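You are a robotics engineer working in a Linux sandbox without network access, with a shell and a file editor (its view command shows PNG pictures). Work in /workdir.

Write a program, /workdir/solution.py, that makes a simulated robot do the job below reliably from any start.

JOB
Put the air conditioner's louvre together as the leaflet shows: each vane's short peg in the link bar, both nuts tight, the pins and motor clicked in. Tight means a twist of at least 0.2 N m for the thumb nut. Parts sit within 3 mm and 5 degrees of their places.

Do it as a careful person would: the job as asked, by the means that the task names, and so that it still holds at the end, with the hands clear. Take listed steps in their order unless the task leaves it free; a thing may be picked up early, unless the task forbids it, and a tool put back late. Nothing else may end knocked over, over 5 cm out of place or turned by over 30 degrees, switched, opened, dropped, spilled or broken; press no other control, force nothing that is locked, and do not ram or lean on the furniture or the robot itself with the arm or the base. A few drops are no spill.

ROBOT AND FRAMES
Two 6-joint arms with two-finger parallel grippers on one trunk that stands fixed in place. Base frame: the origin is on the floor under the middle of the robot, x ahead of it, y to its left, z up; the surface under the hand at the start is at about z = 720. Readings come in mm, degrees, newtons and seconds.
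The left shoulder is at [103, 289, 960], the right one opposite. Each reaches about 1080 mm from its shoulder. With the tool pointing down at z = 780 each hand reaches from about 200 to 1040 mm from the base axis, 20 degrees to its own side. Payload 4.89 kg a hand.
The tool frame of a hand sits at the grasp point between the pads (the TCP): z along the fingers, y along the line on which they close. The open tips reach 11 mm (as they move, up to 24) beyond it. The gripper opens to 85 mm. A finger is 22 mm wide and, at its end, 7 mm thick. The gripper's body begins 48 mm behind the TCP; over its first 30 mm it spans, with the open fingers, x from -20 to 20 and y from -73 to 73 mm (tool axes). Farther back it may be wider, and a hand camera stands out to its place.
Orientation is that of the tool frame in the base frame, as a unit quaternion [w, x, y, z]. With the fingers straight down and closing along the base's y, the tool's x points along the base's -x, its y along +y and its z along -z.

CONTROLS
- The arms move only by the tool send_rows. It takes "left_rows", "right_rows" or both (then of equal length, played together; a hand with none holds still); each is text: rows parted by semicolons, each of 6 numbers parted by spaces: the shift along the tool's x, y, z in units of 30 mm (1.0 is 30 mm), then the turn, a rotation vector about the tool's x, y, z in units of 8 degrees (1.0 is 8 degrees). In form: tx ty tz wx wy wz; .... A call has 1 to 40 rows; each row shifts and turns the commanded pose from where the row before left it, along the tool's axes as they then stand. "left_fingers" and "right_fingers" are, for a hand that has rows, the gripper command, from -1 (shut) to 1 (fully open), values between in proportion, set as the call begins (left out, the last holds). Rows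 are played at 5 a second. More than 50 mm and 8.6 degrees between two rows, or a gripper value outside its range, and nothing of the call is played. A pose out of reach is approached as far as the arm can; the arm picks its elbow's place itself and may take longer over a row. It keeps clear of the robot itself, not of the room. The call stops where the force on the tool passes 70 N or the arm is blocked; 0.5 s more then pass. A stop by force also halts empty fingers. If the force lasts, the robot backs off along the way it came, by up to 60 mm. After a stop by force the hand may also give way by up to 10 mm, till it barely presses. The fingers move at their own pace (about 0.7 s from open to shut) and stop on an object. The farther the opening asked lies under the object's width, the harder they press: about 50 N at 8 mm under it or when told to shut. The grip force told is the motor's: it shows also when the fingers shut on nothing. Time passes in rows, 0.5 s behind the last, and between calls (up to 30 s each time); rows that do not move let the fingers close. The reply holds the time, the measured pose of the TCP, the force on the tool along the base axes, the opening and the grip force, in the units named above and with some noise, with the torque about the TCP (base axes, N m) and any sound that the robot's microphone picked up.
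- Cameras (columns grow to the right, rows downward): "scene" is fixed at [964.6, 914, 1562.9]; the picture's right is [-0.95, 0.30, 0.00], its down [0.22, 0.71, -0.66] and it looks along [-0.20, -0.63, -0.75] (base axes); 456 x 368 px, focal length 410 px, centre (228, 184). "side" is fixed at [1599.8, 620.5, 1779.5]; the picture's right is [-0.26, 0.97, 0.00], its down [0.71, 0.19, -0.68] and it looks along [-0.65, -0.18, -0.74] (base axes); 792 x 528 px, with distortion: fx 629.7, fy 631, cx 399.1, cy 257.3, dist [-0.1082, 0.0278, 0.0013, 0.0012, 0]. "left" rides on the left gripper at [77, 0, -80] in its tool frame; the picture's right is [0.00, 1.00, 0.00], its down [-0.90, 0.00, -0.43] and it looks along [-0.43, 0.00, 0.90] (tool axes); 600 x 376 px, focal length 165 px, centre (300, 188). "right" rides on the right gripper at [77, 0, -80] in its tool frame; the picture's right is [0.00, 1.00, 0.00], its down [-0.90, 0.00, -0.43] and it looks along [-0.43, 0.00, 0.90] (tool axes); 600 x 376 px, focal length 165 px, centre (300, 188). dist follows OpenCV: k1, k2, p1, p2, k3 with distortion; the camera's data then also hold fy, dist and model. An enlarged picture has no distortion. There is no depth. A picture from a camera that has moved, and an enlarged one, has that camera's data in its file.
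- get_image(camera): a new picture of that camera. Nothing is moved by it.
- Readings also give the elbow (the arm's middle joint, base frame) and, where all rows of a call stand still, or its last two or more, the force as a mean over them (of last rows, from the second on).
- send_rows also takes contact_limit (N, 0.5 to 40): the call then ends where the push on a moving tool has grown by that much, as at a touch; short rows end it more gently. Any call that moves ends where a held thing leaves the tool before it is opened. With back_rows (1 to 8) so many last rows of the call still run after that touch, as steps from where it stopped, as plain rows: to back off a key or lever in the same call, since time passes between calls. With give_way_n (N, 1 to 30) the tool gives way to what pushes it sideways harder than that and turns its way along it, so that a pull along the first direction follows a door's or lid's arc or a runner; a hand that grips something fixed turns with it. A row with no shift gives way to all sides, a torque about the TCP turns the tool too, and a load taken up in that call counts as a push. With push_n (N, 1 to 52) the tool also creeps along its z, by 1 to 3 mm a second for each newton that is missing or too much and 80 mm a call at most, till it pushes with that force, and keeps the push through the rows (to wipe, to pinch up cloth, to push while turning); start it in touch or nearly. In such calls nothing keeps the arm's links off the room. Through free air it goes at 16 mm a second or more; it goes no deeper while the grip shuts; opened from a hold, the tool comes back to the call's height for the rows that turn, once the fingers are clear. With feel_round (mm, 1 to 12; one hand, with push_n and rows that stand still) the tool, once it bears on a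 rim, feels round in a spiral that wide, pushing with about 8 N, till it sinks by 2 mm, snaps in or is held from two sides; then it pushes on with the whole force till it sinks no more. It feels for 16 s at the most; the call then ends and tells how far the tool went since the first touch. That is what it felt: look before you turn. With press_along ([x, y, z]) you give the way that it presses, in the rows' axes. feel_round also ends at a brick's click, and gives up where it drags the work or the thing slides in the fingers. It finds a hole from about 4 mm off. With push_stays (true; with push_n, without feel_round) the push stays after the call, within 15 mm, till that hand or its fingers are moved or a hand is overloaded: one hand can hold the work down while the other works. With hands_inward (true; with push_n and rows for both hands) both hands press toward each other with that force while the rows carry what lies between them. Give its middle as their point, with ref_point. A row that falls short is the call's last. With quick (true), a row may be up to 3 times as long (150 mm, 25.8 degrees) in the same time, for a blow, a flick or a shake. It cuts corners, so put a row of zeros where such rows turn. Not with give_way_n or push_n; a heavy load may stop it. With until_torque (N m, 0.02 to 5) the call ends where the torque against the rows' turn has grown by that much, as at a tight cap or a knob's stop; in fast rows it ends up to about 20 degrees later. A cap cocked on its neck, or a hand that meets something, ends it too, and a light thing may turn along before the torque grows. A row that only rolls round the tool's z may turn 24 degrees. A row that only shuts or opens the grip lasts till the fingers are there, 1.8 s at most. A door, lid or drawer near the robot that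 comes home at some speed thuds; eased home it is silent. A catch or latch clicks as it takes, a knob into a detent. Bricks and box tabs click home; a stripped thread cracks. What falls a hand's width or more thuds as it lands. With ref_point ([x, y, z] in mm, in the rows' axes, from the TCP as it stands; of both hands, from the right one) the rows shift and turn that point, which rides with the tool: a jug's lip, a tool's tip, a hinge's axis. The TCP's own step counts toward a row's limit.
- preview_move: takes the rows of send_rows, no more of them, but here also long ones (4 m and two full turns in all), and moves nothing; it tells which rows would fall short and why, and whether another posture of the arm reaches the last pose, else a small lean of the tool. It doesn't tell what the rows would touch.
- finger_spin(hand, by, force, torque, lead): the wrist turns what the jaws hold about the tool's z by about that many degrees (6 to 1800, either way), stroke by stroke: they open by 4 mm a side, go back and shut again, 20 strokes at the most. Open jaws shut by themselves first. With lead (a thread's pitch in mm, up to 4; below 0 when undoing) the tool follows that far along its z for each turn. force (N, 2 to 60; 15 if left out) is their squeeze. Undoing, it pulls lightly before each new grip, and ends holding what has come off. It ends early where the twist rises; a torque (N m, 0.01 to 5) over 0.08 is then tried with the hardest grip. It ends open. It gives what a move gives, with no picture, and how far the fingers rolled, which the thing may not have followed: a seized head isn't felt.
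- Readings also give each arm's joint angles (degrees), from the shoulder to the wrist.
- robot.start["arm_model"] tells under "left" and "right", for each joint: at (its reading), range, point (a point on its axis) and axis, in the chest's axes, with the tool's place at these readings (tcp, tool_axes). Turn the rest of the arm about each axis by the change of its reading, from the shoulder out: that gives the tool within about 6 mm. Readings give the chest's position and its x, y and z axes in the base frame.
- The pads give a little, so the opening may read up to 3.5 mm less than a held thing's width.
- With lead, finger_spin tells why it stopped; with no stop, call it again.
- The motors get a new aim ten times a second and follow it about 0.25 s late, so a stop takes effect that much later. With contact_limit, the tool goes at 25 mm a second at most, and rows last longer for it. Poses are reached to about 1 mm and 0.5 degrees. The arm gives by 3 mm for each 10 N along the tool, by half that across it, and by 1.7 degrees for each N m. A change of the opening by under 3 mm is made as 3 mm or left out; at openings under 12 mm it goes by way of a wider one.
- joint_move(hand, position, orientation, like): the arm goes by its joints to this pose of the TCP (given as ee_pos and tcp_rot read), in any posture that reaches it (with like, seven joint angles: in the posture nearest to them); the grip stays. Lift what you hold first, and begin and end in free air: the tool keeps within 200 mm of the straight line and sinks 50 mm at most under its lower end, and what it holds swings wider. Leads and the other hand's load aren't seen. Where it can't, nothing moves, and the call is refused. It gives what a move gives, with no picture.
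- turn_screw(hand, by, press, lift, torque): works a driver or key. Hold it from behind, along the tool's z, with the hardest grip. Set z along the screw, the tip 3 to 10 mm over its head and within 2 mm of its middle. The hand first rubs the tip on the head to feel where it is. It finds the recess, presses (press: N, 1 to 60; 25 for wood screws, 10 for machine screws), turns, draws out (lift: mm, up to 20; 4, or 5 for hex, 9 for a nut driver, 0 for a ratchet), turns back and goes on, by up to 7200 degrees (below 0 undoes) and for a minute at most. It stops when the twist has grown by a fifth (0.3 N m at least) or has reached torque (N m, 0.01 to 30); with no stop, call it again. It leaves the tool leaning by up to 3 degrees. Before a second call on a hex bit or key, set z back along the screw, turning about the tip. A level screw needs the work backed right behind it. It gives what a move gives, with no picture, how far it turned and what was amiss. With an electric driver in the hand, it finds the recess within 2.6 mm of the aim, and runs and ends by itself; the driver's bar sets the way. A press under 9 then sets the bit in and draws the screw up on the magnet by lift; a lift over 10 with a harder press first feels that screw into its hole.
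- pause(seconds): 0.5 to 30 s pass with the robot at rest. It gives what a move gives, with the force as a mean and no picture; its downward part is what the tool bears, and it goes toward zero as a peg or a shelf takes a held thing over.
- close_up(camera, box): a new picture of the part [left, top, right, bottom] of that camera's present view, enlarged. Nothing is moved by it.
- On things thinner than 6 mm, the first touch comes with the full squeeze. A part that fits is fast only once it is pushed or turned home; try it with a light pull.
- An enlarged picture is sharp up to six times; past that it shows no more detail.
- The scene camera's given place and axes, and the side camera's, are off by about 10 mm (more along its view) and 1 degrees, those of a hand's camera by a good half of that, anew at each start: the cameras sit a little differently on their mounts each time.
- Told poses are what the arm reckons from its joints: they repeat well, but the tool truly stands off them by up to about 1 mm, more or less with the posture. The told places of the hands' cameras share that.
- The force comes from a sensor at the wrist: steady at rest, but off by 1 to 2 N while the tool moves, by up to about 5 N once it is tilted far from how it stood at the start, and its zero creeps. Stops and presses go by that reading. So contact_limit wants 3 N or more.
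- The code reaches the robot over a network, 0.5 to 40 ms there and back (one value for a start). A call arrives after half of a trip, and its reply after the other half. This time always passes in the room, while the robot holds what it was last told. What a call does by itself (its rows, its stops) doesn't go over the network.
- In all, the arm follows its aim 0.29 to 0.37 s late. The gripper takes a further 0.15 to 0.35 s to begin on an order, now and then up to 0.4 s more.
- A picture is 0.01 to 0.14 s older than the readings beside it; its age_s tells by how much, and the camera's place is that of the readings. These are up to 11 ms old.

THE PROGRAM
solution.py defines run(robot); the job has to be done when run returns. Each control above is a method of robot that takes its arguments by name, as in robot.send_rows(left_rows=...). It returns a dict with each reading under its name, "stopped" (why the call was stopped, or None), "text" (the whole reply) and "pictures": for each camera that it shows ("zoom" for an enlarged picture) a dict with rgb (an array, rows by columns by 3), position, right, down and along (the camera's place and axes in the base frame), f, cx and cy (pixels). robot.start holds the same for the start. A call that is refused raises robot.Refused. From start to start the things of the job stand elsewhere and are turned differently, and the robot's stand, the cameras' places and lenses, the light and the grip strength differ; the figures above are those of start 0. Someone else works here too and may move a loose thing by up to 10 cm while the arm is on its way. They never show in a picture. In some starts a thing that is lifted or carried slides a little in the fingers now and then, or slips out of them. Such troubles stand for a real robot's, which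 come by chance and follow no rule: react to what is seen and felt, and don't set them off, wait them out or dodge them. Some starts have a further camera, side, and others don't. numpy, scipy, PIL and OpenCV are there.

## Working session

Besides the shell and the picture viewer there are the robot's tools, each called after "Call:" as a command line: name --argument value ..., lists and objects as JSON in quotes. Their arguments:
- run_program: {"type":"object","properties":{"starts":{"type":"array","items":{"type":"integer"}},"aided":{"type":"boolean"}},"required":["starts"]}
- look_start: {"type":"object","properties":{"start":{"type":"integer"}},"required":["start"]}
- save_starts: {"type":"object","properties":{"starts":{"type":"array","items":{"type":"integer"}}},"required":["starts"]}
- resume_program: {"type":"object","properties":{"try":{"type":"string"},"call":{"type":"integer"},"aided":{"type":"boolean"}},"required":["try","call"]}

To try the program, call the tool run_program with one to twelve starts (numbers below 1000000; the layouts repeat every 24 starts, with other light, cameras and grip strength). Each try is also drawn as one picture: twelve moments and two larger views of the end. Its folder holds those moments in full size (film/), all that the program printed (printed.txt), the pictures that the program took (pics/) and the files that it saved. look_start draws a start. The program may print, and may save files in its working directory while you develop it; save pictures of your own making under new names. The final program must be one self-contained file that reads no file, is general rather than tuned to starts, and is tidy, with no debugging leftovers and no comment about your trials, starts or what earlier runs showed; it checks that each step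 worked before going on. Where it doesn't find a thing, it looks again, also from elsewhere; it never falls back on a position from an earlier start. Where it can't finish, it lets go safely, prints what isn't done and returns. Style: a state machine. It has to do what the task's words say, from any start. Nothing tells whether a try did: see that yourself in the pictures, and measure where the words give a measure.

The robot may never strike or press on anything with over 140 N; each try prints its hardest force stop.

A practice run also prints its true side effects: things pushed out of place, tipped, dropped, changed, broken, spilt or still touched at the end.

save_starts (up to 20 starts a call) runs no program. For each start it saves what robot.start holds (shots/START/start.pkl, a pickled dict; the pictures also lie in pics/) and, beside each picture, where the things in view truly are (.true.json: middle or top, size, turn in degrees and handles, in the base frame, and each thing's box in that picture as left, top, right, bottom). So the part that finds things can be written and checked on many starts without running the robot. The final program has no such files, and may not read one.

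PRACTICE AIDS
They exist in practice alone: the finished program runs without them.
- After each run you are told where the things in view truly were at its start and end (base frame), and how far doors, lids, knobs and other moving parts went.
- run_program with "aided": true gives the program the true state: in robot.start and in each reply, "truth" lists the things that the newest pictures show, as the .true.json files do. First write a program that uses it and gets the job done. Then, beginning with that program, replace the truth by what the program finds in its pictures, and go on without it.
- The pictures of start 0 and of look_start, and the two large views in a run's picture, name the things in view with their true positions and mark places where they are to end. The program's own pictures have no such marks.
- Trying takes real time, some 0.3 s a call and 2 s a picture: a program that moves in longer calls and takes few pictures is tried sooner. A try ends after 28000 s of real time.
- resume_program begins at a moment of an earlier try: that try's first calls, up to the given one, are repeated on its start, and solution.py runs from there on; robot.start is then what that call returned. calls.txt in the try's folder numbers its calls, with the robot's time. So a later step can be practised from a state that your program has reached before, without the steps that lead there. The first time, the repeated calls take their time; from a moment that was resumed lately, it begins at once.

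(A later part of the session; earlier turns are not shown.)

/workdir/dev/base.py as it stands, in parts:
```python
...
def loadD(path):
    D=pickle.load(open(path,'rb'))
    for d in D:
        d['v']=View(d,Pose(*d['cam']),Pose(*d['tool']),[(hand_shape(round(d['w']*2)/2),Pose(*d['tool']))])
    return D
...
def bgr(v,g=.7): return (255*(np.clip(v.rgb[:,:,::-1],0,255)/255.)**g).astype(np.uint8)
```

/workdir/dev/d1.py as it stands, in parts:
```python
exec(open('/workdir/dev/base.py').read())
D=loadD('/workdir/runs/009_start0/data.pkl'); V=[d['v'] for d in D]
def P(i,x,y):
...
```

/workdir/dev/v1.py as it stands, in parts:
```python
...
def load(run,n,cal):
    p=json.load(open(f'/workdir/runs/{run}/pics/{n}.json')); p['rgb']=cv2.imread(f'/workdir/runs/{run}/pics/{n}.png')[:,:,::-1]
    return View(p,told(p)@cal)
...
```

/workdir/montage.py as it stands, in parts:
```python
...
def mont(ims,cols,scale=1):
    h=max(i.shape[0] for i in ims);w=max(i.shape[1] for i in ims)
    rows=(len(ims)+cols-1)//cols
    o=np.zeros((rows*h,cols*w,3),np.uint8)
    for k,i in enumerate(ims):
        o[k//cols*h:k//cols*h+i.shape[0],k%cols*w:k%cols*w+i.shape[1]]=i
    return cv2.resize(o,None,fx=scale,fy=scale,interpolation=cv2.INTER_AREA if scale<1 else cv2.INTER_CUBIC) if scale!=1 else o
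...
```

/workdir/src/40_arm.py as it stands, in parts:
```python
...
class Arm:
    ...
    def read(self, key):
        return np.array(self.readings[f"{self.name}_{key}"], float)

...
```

```bash
cd /workdir && cat src/40_arm.py src/50_planning.py
```

```text
# ---------------------------------------------------------------- hands and arms

OPEN = 85.0
PAD_WIDTH, PAD_LENGTH, PAD_THICKNESS, PAD_SKIN = 21.8, 37.3, 6.75, 1.65
CAMERA_MOUNT = Pose([76.7, 0, -79.7], Rotation.from_rotvec([-19.95, -19.95, 88.38], degrees=True).as_matrix())
CAMERA_SIZE, CAMERA_FOCUS, SHARPEST_ZOOM = np.array([600, 376]), 165.2, 6.0

UPPER_ARM, FOREARM, WRIST_OFFSET, WRIST_LINK, TOOL_LENGTH = 425.0, 392.0, 134.0, 100.0, 242.0
RIGHT_BASE = np.array([60.0, -420.0, 960.0])
JOINT_RANGES = np.array([[-100, 115], [-60, 110], [10, 160], [-60, 265], [12, 165], [-172, 172]], float)


def fingertip(width):
    """How far the tips reach beyond the TCP at this opening; the fingers swing on 57 mm links."""
    return np.sqrt(57.15 ** 2 - (width / 2 - 5.7) ** 2) - 32.35


@functools.lru_cache(None)
def hand_shape(width):
    """The gripper at an opening: its solids, and the edges of the pads that its own camera sees."""
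    hand, tip, side = Shape(), fingertip(width), PAD_WIDTH / 2
    root = tip - PAD_LENGTH
    for sign in (-1, 1):
        inner, skin, outer = sign * (width / 2 + np.array([0, PAD_SKIN, PAD_THICKNESS]))
        for x, near, far, back, front in ((side, 0, PAD_THICKNESS, root, tip), (7, 3, 13.5, root, tip - 5.5),
                                          (14, 0.5, 34, root - 21, root - 1)):
            ys = sorted(sign * (width / 2 + np.array([near, far])))
            hand.solid([-x, ys[0], back], [x, ys[1], front])
        ys = sorted(sign * np.array([width / 4 + 3, max(62, width / 2 + 32)]))
        hand.solid([-20, ys[0], -85], [20, ys[1], root - 19])
        hand.line([side, skin, root + 1], [side, skin, tip - 5], EX, EX, 2, -sign * EY)
        hand.line([side, outer, root + 1], [side, outer, tip - 5], EX, EX, 2)
        hand.line([-side, inner, root + 1], [-side, inner, tip - 5], -sign * EY, -sign * EY, 2, sign * EY)
        hand.line([5 - side, inner, tip], [side - 5, inner, tip], EZ, -sign * EY, 1, sign * EY)
        hand.line([side, skin + sign / 2, root], [side, outer - sign / 2, root], EX, EX, 0.7, -EZ)
    hand.solid([-18, -30, -90], [18, 30, -48])
    hand.solid([-42, -42, -175], [42, 42, -88])
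    hand.solid([-64, -18, -122], [-32, 18, -63])
    hand.solid([40, -10, -126], [80, 10, -100])
    hand.solid([84, -18, -116], [104, 18, -72])
    hand.solid([64, -18, -116], [90, 18, -90])
    return hand


def viewpoint(target, camera_bearing, distance, lean=0.0, above_axis=12.0):
    """The tool pose whose camera sees the target from that distance, well above the fingers.

    The line of sight is lean degrees off the vertical, pointing toward the camera's bearing."""
    across = heading(camera_bearing - 90)
    sight = turn(across, lean) @ -EZ
    along = turn(across, -above_axis) @ sight
    camera = Pose(target - distance * sight, axes_from(along, np.cross(along, across)))
    return camera @ CAMERA_MOUNT.inverse()


class Arm:
    """One arm with its gripper and camera. The left arm is the mirror image of the right one."""

    def __init__(self, robot, name, readings):
        self.robot, self.name, self.readings = robot, name, readings
        self.mirror = np.array([1.0, -1.0 if name == "left" else 1.0, 1.0])
        self.base = RIGHT_BASE * self.mirror
        self.mount = CAMERA_MOUNT
        self.load, self.grasp = None, None      # the held part's kind, and the tool's pose in its frame

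    # readings

    def read(self, key):
        return np.array(self.readings[f"{self.name}_{key}"], float)

    @property
    def pose(self):
        return Pose(self.read("ee_pos"), Rotation.from_quat(np.roll(self.read("tcp_rot"), -1)).as_matrix())

    @property
    def joints(self):
        return np.delete(self.read("joint angles"), 2)

    @property
    def width(self):
        return float(self.read("grip_width"))

    @property
    def hand(self):
        return hand_shape(round(self.width * 2) / 2)

    # kinematics

    def solve(self, pose):
        """The joint angles that give this tool pose with the elbow up, or None."""
        x, z = pose.x * self.mirror, pose.z * self.mirror
        wrist = pose.p * self.mirror - RIGHT_BASE - TOOL_LENGTH * z
        radius = np.hypot(*wrist[:2])
        if radius < 2 * WRIST_OFFSET:
            return None
        swing = np.arctan2(wrist[1], wrist[0]) - np.arcsin(WRIST_OFFSET / radius)
        cos, sin = np.cos(swing), np.sin(swing)
        ahead, aside = z[0] * cos + z[1] * sin, z[1] * cos - z[0] * sin
        pitch = np.arctan2(-ahead, -z[2])
        out = wrist[0] * cos + wrist[1] * sin - WRIST_LINK * np.cos(pitch)
        up = wrist[2] + WRIST_LINK * np.sin(pitch)
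        bend = (out ** 2 + up ** 2 - UPPER_ARM ** 2 - FOREARM ** 2) / (2 * UPPER_ARM * FOREARM)
        if abs(bend) > 1:
            return None
        elbow = np.arccos(bend)
        shoulder = np.arctan2(out, up) - np.arctan2(FOREARM * np.sin(elbow), UPPER_ARM + FOREARM * bend)
        inward = np.array([-cos * np.cos(pitch), -sin * np.cos(pitch), np.sin(pitch)])
        roll = np.arctan2(z @ np.cross(inward, x), x @ inward)
        joints = np.degrees([swing, shoulder, elbow, shoulder + elbow - pitch, np.arccos(np.clip(aside, -1, 1)), roll])
        return joints if np.all((joints > JOINT_RANGES[:, 0]) & (joints < JOINT_RANGES[:, 1])) else None

    def posture(self, joints):
        """The tool's pose at these joint angles, and balls along the links."""
        swing, shoulder, elbow, wrist_bend, wrist_turn, roll = joints
        ahead, aside = heading(swing), heading(swing + 90)
        upper, fore, link = (ahead * np.sin(a) + EZ * np.cos(a) for a in
                             np.radians([shoulder, shoulder + elbow, shoulder + elbow - wrist_bend + 90]))
        at_elbow = RIGHT_BASE + UPPER_ARM * upper
        at_forearm = at_elbow + FOREARM * fore
        at_bend = at_forearm + WRIST_OFFSET * aside
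        wrist = at_bend + WRIST_LINK * link
        z = turn(link, -wrist_turn) @ aside
        x = turn(z, roll) @ -link
        links = ((at_elbow, at_elbow + 140 * aside, 65), (at_elbow, at_forearm, 50),
                 (at_forearm - 20 * aside, at_bend, 46), (at_bend - 15 * link, wrist, 46),
                 (wrist - 15 * z, wrist + 90 * z, 44))
        balls = [[*(a + (b - a) * share) * self.mirror, radius] for a, b, radius in links
                 for share in np.linspace(0, 1, int(np.linalg.norm(b - a) / radius) + 2)]
        x, z = x * self.mirror, z * self.mirror
        return Pose(wrist * self.mirror + TOOL_LENGTH * z, np.column_stack([x, np.cross(z, x), z])), np.array(balls)

    def balls(self, joints, width=None, loaded=True):
        """Balls that fill the links, the hand and its load."""
        pose, links = self.posture(joints)
        groups = [links, placed((self.hand if width is None else hand_shape(width)).balls, pose)]
        if loaded and self.load:
            groups.append(placed(self.load.shape.balls, pose @ self.grasp.inverse()))
        return np.vstack(groups)

    # calls

    def call(self, control, **arguments):
        reply = getattr(self.robot, control)(**arguments)
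        if "clock" in reply:
            self.readings.update(reply)
        return reply

    def send(self, twists, width=None, **options):
        """Plays twists (mm, radians) as rows; gives why the robot stopped early, or None."""
        rows = [" ".join(f"{v:.5f}" for v in twist / np.repeat([30, np.radians(8)], 3)) for twist in twists]
        if width is not None:
            options[f"{self.name}_fingers"] = float(np.clip(2 * width / OPEN - 1, -1, 1))
        for first in range(0, len(rows), 40):
            stopped = self.call("send_rows", **{f"{self.name}_rows": ";".join(rows[first:first + 40])},
                                **options)["stopped"]
            if stopped:
                return stopped
        return None

    def follow(self, poses, rest=1, **options):
        poses = [self.pose, *poses]
        return self.send([a.twist_to(b) for a, b in zip(poses, poses[1:])] + [np.zeros(6)] * rest, **options)

    def straight(self, goal, step=ROW_SHIFT, **options):
        start = self.pose
        distance, angle = start.gap_to(goal)
        count = int(max(distance / step, angle / ROW_TURN)) + 1
        return self.follow([start.toward(goal, (i + 1) / count) for i in range(count)], **options)

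    def shift(self, by, step=ROW_SHIFT, **options):
        return self.straight(self.pose.shifted(by), step, **options)

    def grip(self, width):
        self.send([np.zeros(6)] * 6, width=width)

    # pictures

    def take_picture(self, box, screens=()):
        picture = self.call("close_up", camera=self.name, box=[float(v) for v in box])["pictures"]["zoom"]
        told = axes_from(picture["along"], picture["down"])
        tool = Pose(self.pose.p, told @ CAMERA_MOUNT.R.T)
        return View(picture, tool @ self.mount, tool, [(self.hand, tool), *screens])

    def look_at(self, points, screens=()):
        """A picture that is enlarged as far as it still shows all these points."""
        seen = (self.pose @ self.mount).local(points)
        pixels = np.clip(CAMERA_SIZE / 2 + CAMERA_FOCUS * seen[:, :2] / np.maximum(seen[:, 2:], 1), 0, CAMERA_SIZE)
        half = CAMERA_SIZE / 2 * max((np.ptp(pixels, axis=0) / CAMERA_SIZE).max(), 1 / SHARPEST_ZOOM)
        middle = np.clip((pixels.min(0) + pixels.max(0)) / 2, half, CAMERA_SIZE - half)
        return self.take_picture(np.clip([middle - half, middle + half], 0, CAMERA_SIZE).ravel(), screens)

    def calibrate(self):
        """Finds how the camera truly sits on the hand from pictures of the open fingers; gives the support."""
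        views = [self.take_picture(box) for box in ([170, 190, 270, 310], [330, 190, 430, 310])]
        for view in views:
            view.camera, view.screens = Pose(), []
        hand, nominal = hand_shape(OPEN + 0.2), CAMERA_MOUNT.inverse()
        shifts = grid(np.arange(-15, 15.1, 0.75), np.arange(-15, 15.1, 0.75), np.arange(-24, 24.1, 1.5))
        scores = sum(view.agreement(hand, nominal, shifts, 2) for view in views)
        tool, quality = fit(hand, nominal.shifted(shifts[scores.argmax()]), views,
                            (1, 1, 0.7, 0.7, 0.5, 0.4, 0.3, 0.3, 0.3), (30, 30, 30, 4, 4, 4))
        self.mount = tool.inverse()
        return quality


# ---------------------------------------------------------------- ways through the room

ROOM = 25.0     # the gap that is kept on the way


def sweep(arm, start, end):
    """Joint angles from start to end, a row apart."""
    if np.abs(end - start).max() < 0.01:
        return []
    poses = [arm.posture(joints)[0] for joints in np.linspace(start, end, 7)]
    pace = max((np.array(a.gap_to(b)) / [ROW_SHIFT, ROW_TURN]).max() for a, b in zip(poses, poses[1:]))
    return list(np.linspace(start, end, int(6.2 * pace) + 2)[1:])


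def route(arm, end, clearance):
    """Tool poses that lead to these joint angles, over what stands in the way; None if there is no way."""
    start, raising = arm.joints, np.array([0, -1, 0, -1, 0, 0])
    needed = min(ROOM, clearance(start) - 2, clearance(end) - 2)
    for first, last in sorted(itertools.product((0, 4, 9, 16, 26), repeat=2), key=sum):
        stops = [start, start + first * raising, end + last * raising, end]
        if all(JOINT_RANGES[3, 0] - 5 < stop[3] for stop in stops):
            way = [joints for a, b in zip(stops, stops[1:]) for joints in sweep(arm, a, b)]
            if all(clearance(joints) >= needed for joints in way):
                return [arm.posture(joints)[0] for joints in way]
    return None
```

```bash
cd /workdir && cat dev/base.py dev/lib1.py dev/e7.py dev/r1.py m.py dev/t2.py
```

```text
import pickle,sys,glob,time,json
for f in sorted(glob.glob('/workdir/src/*.py')): exec(compile(open(f).read(),f,'exec'))
np.set_printoptions(precision=2,suppress=True,linewidth=170)
def told(p):
    U,_,Vt=np.linalg.svd(np.column_stack([p['right'],p['down'],p['along']])); return Pose(p['position'],U@Vt)
def draw(v,items,scale=2,g=0.7):
    im=(255*(v.rgb[:,:,::-1]/255.)**g).astype(np.uint8); im=cv2.resize(im,None,fx=scale,fy=scale,interpolation=cv2.INTER_CUBIC)
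    for shape,pose in items:
        m=v.match(shape,pose,0.5)
        for r in m:
            u=(v.project(r[:3])+0.5)*scale-0.5
            ok=r[8]>0.1 and abs(r[6])<0.35+0.8*r[7]
            cv2.circle(im,tuple(int(x) for x in np.round(u*8)),8,(0,255,0) if ok else (0,0,255),-1,cv2.LINE_AA,3)
    return im
sys.path.insert(0,'/workdir'); from montage import mont
def joint_fit(make,par,free,poses,obs,cal,reaches,fitcal=True,pose_slack=None,perview=0):
    """obs: list of (view, hand, told pose, [object keys]); make(par)->dict of shapes"""
    hands=sorted(cal); keys=sorted(poses); nf=len(free)
    pv=[np.zeros(6) for _ in obs]
    N=nf+6*len(hands)+6*len(keys)+(6*len(obs) if perview else 0)
    for reach in reaches:
        S=make(par); Sd=[make({**par,k:par[k]+0.01}) for k in free]
        JJ=[];MM=[]
        for oi,(v,h,t,ks) in enumerate(obs):
            v.camera=(t@cal[h]).nudged(pv[oi])
            for k in ks:
                sh=S[k.split('#')[0]]; m=v.match(sh,poses[k],reach)
                if not len(m): continue
                J=np.zeros((len(m),N)); eye=poses[k].local(v.camera.p)
                P0=sh.outline(eye)[0]; idx=np.linalg.norm(poses[k].local(m[:,:3])[:,None]-P0,axis=2).argmin(1)
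                for i,sd in enumerate(Sd):
                    P1=sd[k.split('#')[0]].outline(eye)[0]
                    if len(P1)==len(P0): J[:,i]=(((P1-P0)[idx]@poses[k].R.T)*m[:,3:6]).sum(1)/0.01
                o=nf+6*hands.index(h); J[:,o:o+6]=-twist_slopes(m,v.camera)
                if perview: o=nf+6*len(hands)+6*len(keys)+6*oi; J[:,o:o+6]=-twist_slopes(m,v.camera)
                o=nf+6*len(hands)+6*keys.index(k); J[:,o:o+6]=twist_slopes(m,poses[k])
                JJ.append(J);MM.append(m)
        J=np.vstack(JJ);M=np.vstack(MM)
        sg=[1.0]*nf+([10]*3+[.03]*3 if fitcal else [1e-4]*3+[1e-7]*3)*len(hands)+(pose_slack or [10]*3+[.1]*3)*len(keys)
        pull=np.zeros(N)
        if perview: sg+=[perview*.1]*3*len(obs)*2; sg=np.array(sg); sg[N-6*len(obs):]=np.tile([perview*.1]*3+[perview*1e-4]*3,len(obs)); pull[N-6*len(obs):]=-np.concatenate(pv)
        st,info=robust_step(J,M,reach,pull,np.diag(1/np.array(sg)**2))
        par={**par,**{k:par[k]+st[i] for i,k in enumerate(free)}}
        for i,h in enumerate(hands): cal[h]=cal[h].nudged(st[nf+6*i:nf+6*i+6])
        for i,k in enumerate(keys): poses[k]=poses[k].nudged(st[nf+6*len(hands)+6*i:][:6])
        if perview:
            for i in range(len(obs)): pv[i]=pv[i]+st[nf+6*len(hands)+6*len(keys)+6*i:][:6]
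    print('support',support(M),'mad',np.median(np.abs(M[M[:,8]>.5,6])))
    sd=np.sqrt(np.diag(np.linalg.inv(info)))
    print({k:'%.2f+-%.2f'%(par[k],sd[i]) for i,k in enumerate(free)})
    for h in hands: tw=Pose().twist_to(cal[h]); print(h,tw[:3],np.degrees(tw[3:]))
    for k in keys: print(k,poses[k].p,Rotation.from_matrix(poses[k].R).as_euler('ZYX',degrees=True))
    if perview:
        for i in range(len(obs)): print(obs[i][1],pv[i][:3],np.degrees(pv[i][3:]))
    return par
def loadD(path):
    D=pickle.load(open(path,'rb'))
    for d in D:
        d['v']=View(d,Pose(*d['cam']),Pose(*d['tool']),[(hand_shape(round(d['w']*2)/2),Pose(*d['tool']))])
    return D
def tri(*obs):
    A=np.zeros((3,3));b=np.zeros(3)
    for v,px in obs:
        r=unit(v.rays(np.array(px,float))); M=np.eye(3)-np.outer(r,r); A+=M; b+=M@v.camera.p
    X=np.linalg.solve(A,b); return X
def dimfit(make,par,free,poses,views,reaches,perview=4,slack=None):
    obs=[(v,'c',v.camera,ks) for v,ks in views]
    cams=[v.camera for v,_ in views]
    par=joint_fit(make,par,free,poses,obs,dict(c=Pose()),reaches,fitcal=False,perview=perview,pose_slack=slack)
    S=make(par); ims=[draw(v,[(S[k.split('#')[0]],poses[k]) for k in ks],1.5) for v,ks in views]
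    for (v,_),c in zip(views,cams): v.camera=c
    return par,ims
def loadS(run):
    M=pickle.load(open('/workdir/dev/mounts.pkl','rb')); D=loadD(run+'/data.pkl')
    for d in D:
        if (run,d['hand']) in M: d['v'].camera=d['v'].tool@Pose(*M[run,d['hand']])
    return D
def bgr(v,g=.7): return (255*(np.clip(v.rgb[:,:,::-1],0,255)/255.)**g).astype(np.uint8)

import pickle,time
np.set_printoptions(precision=2,suppress=True,linewidth=170)
class Dev:
    def __init__(s,robot):
        s.r=robot; s.rd=dict(robot.start); s.L=Arm(robot,'left',s.rd); s.R=Arm(robot,'right',s.rd); s.shapes=[]; s.data=[]
    def other(s,a): return s.R if a is s.L else s.L
    def travel(s,a,goal):
        q=a.solve(goal)
        if q is None: print('NO IK',a.name,goal.p,goal.z); return False
        o=s.other(a); ob=o.balls(o.joints)
        def cl(q):
            b=a.balls(q); return min(gap_between(b,ob),gap_to_shapes(b,s.shapes),(b[:,2]-b[:,3]).min()-TABLE)
        w=route(a,q,cl)
        if w is None or cl(q)<2: print('NO ROUTE',a.name,goal.p,cl(q),cl(a.joints)); return False
        st=a.follow(w); e=goal.twist_to(a.pose)
        if st or np.abs(e[:3]).max()>1.5: print('travel',a.name,st,e[:3],np.degrees(e[3:]),a.joints-q)
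        return True
    def keep(s,v,tag,a):
        s.data.append(dict(tag=tag,hand=a.name,rgb=v.rgb.astype(np.uint8),f=v.f,cx=v.centre[0]+.5,cy=v.centre[1]+.5,cam=(v.camera.p,v.camera.R),tool=(v.tool.p,v.tool.R),w=a.width,
             other=(s.other(a).pose.p,s.other(a).pose.R,s.other(a).width)))
        return v
    def see(s,a,X,r,b,dist,lean=0,up=12,tag=''):
        X=np.array(X,float)
        if s.travel(a,viewpoint(X,b,dist,lean,up)):
            c=a.pose@a.mount; return s.keep(a.look_at(X+r*np.array([c.x,-c.x,c.y,-c.y])),tag,a)
    def save(s,name='data.pkl'): pickle.dump(s.data,open(name,'wb'))
def block_at(p,yaw,low,high):
    sh=Shape(); sh.solid(low,high); return sh,Pose(p,turn(EZ,yaw))
def run(robot):
    d=Dev(robot); L,R=d.L,d.R
    d.shapes=[block_at([0,0,720],0,[400,-600,0],[1300,800,170])]
    T=robot.start['truth']; T=T['things'] if isinstance(T,dict) else T
    for a in(L,R):
        q=a.calibrate(); tw=CAMERA_MOUNT.twist_to(a.mount); print(a.name,q,tw[:3],np.degrees(tw[3:]))
    def top(a,X,dist,half,tag,lean=0):
        X=np.array([*X[:2],730.]); rad=bearing(X-a.base)
        for b in sorted((-30,-15,0,15,30,45),key=abs):
            P=viewpoint(X,b,dist,lean,18)
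            if a.solve(P) is not None:
                if d.travel(a,P):
                    c=a.pose@a.mount; d.keep(a.look_at(X+np.array([c.y,-c.y])*half),tag,a); return
        print('no view',X)
    d.travel(L,pointing_down([500,550,1020],180))
    top(R,(450,-170),410,215,'s'); top(R,(740,-200),410,215,'s')
    d.travel(R,pointing_down([420,-420,1000],180))
    top(L,(500,200),410,215,'s'); top(L,(760,300),410,215,'s'); top(L,(960,470),410,215,'s')
    c=np.mean([t['centre'] for t in T if t['name']=='louvre vane'],0); print(c)
    u=heading(bearing(c-L.base)+90)
    for s in(1,-1):
        P=None
        for b in (bearing(c-L.base)+s*25,):
            P=viewpoint(c,b,360,22,18)
            if d.travel(L,P):
                k=L.pose@L.mount; d.keep(L.look_at(c+np.array([k.y,-k.y])*160),'v',L)
    d.save()
exec(open('/workdir/dev/lib0.py').read())
import json,glob
def things(n):
    best=[]
    for f in glob.glob(f'/workdir/shots/{n}/pics/*.true.json'):
        t=json.load(open(f))['things']
        if len(t)>len(best): best=t
    return best
def ok(h,p,R): return any(q[4]>10 and abs(q[0])<120 and q[2]>12 for q in ik(h,p,R))
if __name__=='__main__':
  for n in range(24):
    T=things(n); f=T[0]; c=np.array(f['centre'][:2]); u=np.array([np.cos(np.radians(f['yaw'])),np.sin(np.radians(f['yaw']))])
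    dl=[np.linalg.norm(c+s*137*u-[60,420]) for s in(1,-1)]; dr=[np.linalg.norm(c+s*137*u-[60,-420]) for s in(1,-1)]
    out=[]
    for t in T:
        if t['name']=='louvre vane':
            c=np.array(t['centre']); a=np.array([np.cos(np.radians(t['yaw'])),np.sin(np.radians(t['yaw'])),0])
            rad=unit(np.r_[c[:2]-[60,420],0])
            a=a*np.sign(a@rad); best=None
            for lean in range(0,66,5):
                for roll in(0,):
                    y=np.cross([0,0,1],a); z=a*np.sin(np.radians(lean))-np.array([0,0,1])*np.cos(np.radians(lean))
                    p=c-a*35; p[2]=727; p=p-z*22
                    if ok('left',p,frame_zy(z,-y)) and best is None: best=lean
            out.append('%d/%d:%s'%(np.linalg.norm(c[:2]-[60,420]),np.degrees(np.arccos(a@rad)),best))
    print(n,'L',np.round(dl),'R',np.round(dr),' '.join(o for o in out if not o.endswith(':0')))
import sys,glob
from montage import *
run=sorted(glob.glob('runs/*'))[-1] if sys.argv[1]=='-' else sys.argv[1]
fs=[f for f in sorted(glob.glob(run+'/pics/*.png')) if '/000_' not in f]
sel=eval('fs['+sys.argv[2]+']') if len(sys.argv)>2 and ':' in sys.argv[2] else ([fs[int(i)] for i in sys.argv[2].split(',')] if len(sys.argv)>2 else fs)
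g=float(sys.argv[5]) if len(sys.argv)>5 else 0.7
ims=[]
for f in sel:
    im=(255*(cv2.imread(f)/255.)**g).astype(np.uint8); cv2.putText(im,f.split('/')[-1][:-4],(5,15),0,0.5,(0,255,255),1); ims.append(im)
print(len(fs))
cv2.imwrite('v/a.png',mont(ims,int(sys.argv[3]) if len(sys.argv)>3 else 3,float(sys.argv[4]) if len(sys.argv)>4 else 1))
exec(open('/workdir/dev/base.py').read())
class Fake:
    def __init__(s,fs): s.fs=list(fs)
    def close_up(s,**k):
        f=s.fs.pop(0); p=json.load(open(f[:-3]+'json')); p['rgb']=cv2.imread(f)[:,:,::-1]; return dict(pictures=dict(zoom=p))
M={}
for run in sorted(glob.glob('/workdir/runs/01[01]_*')):
    fs=sorted(glob.glob(run+'/pics/*zoom.png'))[:4]; r=Fake(fs)
    for h in('left','right'):
        a=Arm(r,h,{h+'_ee_pos':[0,0,0],h+'_tcp_rot':[1,0,0,0],h+'_grip_width':85.2}); t=time.time(); q=a.calibrate(); tw=CAMERA_MOUNT.twist_to(a.mount)
        print(run[-7:],h,'%.2f'%q,tw[:3],np.degrees(tw[3:]),'%.1f'%(time.time()-t)); M[run,h]=(a.mount.p,a.mount.R)
pickle.dump(M,open('/workdir/dev/mounts.pkl','wb'))
```

View /workdir/start0/pics/000_side.png

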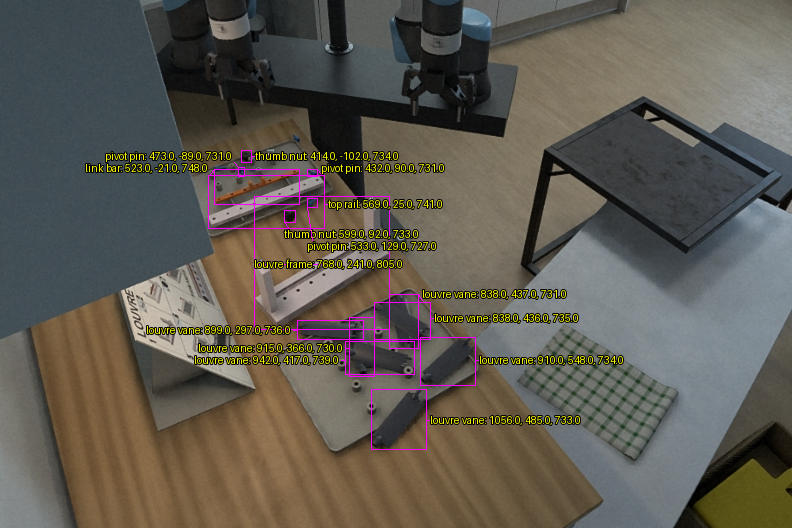

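```bash
cd /workdir && ls runs/009_start0 runs/009_start0/pics runs/010_start24 runs/010_start24/pics; cat runs/010_start24/printed.txt | head -40; python3 -c "
import json
print(json.dumps(json.load(open('shots/0/pics/000_side.true.json')))[:3500])"; cat montage.py
```

```text
runs/009_start0:
calls.txt
data.pkl
film
film.png
pics
printed.txt
solution.py

runs/009_start0/pics:
000_left.json
000_left.png
000_right.json
000_right.png
000_scene.json
000_scene.png
000_side.json
000_side.png
001_zoom.json
001_zoom.png
002_zoom.json
002_zoom.png
003_zoom.json
003_zoom.png
004_zoom.json
004_zoom.png
007_zoom.json
007_zoom.png
011_zoom.json
011_zoom.png
014_zoom.json
014_zoom.png
016_zoom.json
016_zoom.png
019_zoom.json
019_zoom.png
021_zoom.json
021_zoom.png
025_zoom.json
025_zoom.png
029_zoom.json
029_zoom.png
033_zoom.json
033_zoom.png
036_zoom.json
036_zoom.png
038_zoom.json
038_zoom.png
041_zoom.json
041_zoom.png
044_zoom.json
044_zoom.png
047_zoom.json
047_zoom.png
053_zoom.json
053_zoom.png
055_zoom.json
055_zoom.png
058_zoom.json
058_zoom.png
060_zoom.json
060_zoom.png
064_zoom.json
064_zoom.png
066_zoom.json
066_zoom.png
070_zoom.json
070_zoom.png
074_zoom.json
074_zoom.png
078_zoom.json
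078_zoom.png
081_zoom.json
081_zoom.png
083_zoom.json
083_zoom.png
085_zoom.json
085_zoom.png
087_zoom.json
087_zoom.png
090_zoom.json
090_zoom.png
092_zoom.json
092_zoom.png
094_zoom.json
094_zoom.png
096_zoom.json
096_zoom.png
098_zoom.json
098_zoom.png
100_zoom.json
100_zoom.png
102_zoom.json
102_zoom.png
104_zoom.json
104_zoom.png
106_zoom.json
106_zoom.png
109_zoom.json
109_zoom.png
111_zoom.json
111_zoom.png
113_zoom.json
113_zoom.png

runs/010_start24:
calls.txt
data.pkl
film
film.png
pics
printed.txt
solution.py

runs/010_start24/pics:
000_left.json
000_left.png
000_right.json
000_right.png
000_scene.json
000_scene.png
000_side.json
000_side.png
001_zoom.json
001_zoom.png
002_zoom.json
002_zoom.png
003_zoom.json
003_zoom.png
004_zoom.json
004_zoom.png
008_zoom.json
008_zoom.png
010_zoom.json
010_zoom.png
013_zoom.json
013_zoom.png
017_zoom.json
017_zoom.png
019_zoom.json
019_zoom.png
023_zoom.json
023_zoom.png
027_zoom.json
027_zoom.png
left 1.0 [ 2.45  0.53 -4.24] [-0.07 -0.3  -0.01]
right 0.5843453784264933 [-1.01 -1.51 -6.88] [ 0.35 -0.99  2.07]
NO IK right [ 420. -420. 1000.] [-0. -0. -1.]
travel left None [-1.75 -1.41  0.82] [-0.06 -0.26 -0.5 ] [-0.18 -0.11  0.2  -0.06 -0.02  0.28]
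[914.   426.57 734.  ]
{"time_s": 0.0, "things": [{"name": "louvre frame", "centre": [768.0, 241.0, 805.0], "size": [300.0, 84.0, 170.0], "yaw": 145.0, "tilt": 0, "foot_top_z": [720.0, 890.0], "box": [254, 196, 389, 329]}, {"name": "link bar", "centre": [523.0, -21.0, 748.0], "size": [226.0, 12.0, 24.0], "yaw": -45.0, "tilt": 0, "foot_top_z": [736.0, 760.0], "box": [214, 169, 299, 204]}, {"name": "louvre vane", "centre": [838.0, 436.0, 735.0], "size": [15.0, 39.0, 138.0], "yaw": -64.0, "tilt": 93, "foot_top_z": [723.0, 747.0], "box": [374, 302, 430, 339]}, {"name": "louvre vane", "centre": [942.0, 417.0, 739.0], "size": [15.0, 39.0, 138.0], "yaw": 13.0, "tilt": 84, "foot_top_z": [716.0, 762.0], "box": [345, 341, 414, 374]}, {"name": "louvre vane", "centre": [1056.0, 485.0, 733.0], "size": [15.0, 39.0, 138.0], "yaw": -134.0, "tilt": 96, "foot_top_z": [714.0, 752.0], "box": [371, 389, 426, 449]}, {"name": "louvre vane", "centre": [915.0, 366.0, 730.0], "size": [15.0, 39.0, 138.0], "yaw": -64.0, "tilt": 90, "foot_top_z": [719.0, 742.0], "box": [349, 317, 374, 376]}, {"name": "louvre vane", "centre": [838.0, 437.0, 731.0], "size": [15.0, 39.0, 138.0], "yaw": 116.0, "tilt": 90, "foot_top_z": [722.0, 740.0], "box": [389, 294, 418, 348]}, {"name": "louvre vane", "centre": [899.0, 297.0, 736.0], "size": [15.0, 39.0, 138.0], "yaw": 58.0, "tilt": 97, "foot_top_z": [719.0, 753.0], "box": [297, 320, 363, 339]}, {"name": "louvre vane", "centre": [910.0, 548.0, 734.0], "size": [15.0, 39.0, 138.0], "yaw": -138.0, "tilt": 93, "foot_top_z": [720.0, 748.0], "box": [420, 337, 475, 385]}, {"name": "top rail", "centre": [569.0, 25.0, 741.0], "size": [296.0, 34.0, 10.0], "yaw": -45.0, "tilt": 0, "foot_top_z": [736.0, 746.0], "box": [208, 175, 324, 228]}, {"name": "thumb nut", "centre": [414.0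, -102.0, 734.0], "size": [27.0, 26.0, 20.0], "yaw": 153.0, "tilt": 0, "foot_top_z": [724.0, 744.0], "box": [241, 150, 251, 162]}, {"name": "thumb nut", "centre": [599.0, 92.0, 733.0], "size": [27.0, 26.0, 20.0], "yaw": 147.0, "tilt": 90, "foot_top_z": [716.0, 750.0], "box": [284, 210, 295, 222]}, {"name": "pivot pin", "centre": [432.0, 90.0, 731.0], "size": [14.0, 14.0, 31.0], "yaw": -28.0, "tilt": 90, "foot_top_z": [723.0, 739.0], "box": [307, 169, 317, 176]}, {"name": "pivot pin", "centre": [473.0, -89.0, 731.0], "size": [14.0, 14.0, 31.0], "yaw": -58.0, "tilt": 90, "foot_top_z": [723.0, 739.0], "box": [238, 167, 244, 176]}, {"name": "pivot pin", "centre": [533.0, 129.0, 727.0], "size": [14.0, 14.0, 31.0], "yaw": 68.0, "tilt": 90, "foot_top_z": [717.0, 737.0], "box": [307, 198, 317, 207]}, {"name": "pivot pin", "centre": [457.0, -58.0, 731.0], "size": [14.0, 14.0, 31.0], "yaw": 26.0, "tilt": 90, "foot_top_z": [723.0, 739.0]}]}
import sys,pickle,numpy as np,cv2
def mont(ims,cols,scale=1):
    h=max(i.shape[0] for i in ims);w=max(i.shape[1] for i in ims)
    rows=(len(ims)+cols-1)//cols
    o=np.zeros((rows*h,cols*w,3),np.uint8)
    for k,i in enumerate(ims):
        o[k//cols*h:k//cols*h+i.shape[0],k%cols*w:k%cols*w+i.shape[1]]=i
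    return cv2.resize(o,None,fx=scale,fy=scale,interpolation=cv2.INTER_AREA if scale<1 else cv2.INTER_CUBIC) if scale!=1 else o
if __name__=='__main__':
    for part in range(2):
        ims=[]
        for n in range(part*12,part*12+12):
            s=pickle.load(open(f'shots/{n}/start.pkl','rb'))
            im=s['pictures']['scene']['rgb'][:,:,::-1].copy()
            cv2.putText(im,str(n),(5,20),0,0.7,(0,255,255),2)
            ims.append(im)
        cv2.imwrite(f'v/scene{part}.png',mont(ims,4))
```

```bash
cd /workdir && cat > /tmp/a.py <<'E'
exec(open('/workdir/dev/base.py').read())
D=loadD('/workdir/runs/009_start0/data.pkl')
ims=[]
for i,d in enumerate(D):
    im=bgr(d['v']); cv2.putText(im,f"{i} {d['tag']}",(5,25),0,0.9,(0,255,255),2); ims.append(im)
print(len(ims))
cv2.imwrite('v/a.png',mont(ims[:16],4,0.66))
cv2.imwrite('v/b.png',mont(ims[16:],4,0.66))
E
python3 /tmp/a.py
```

```text
25
```

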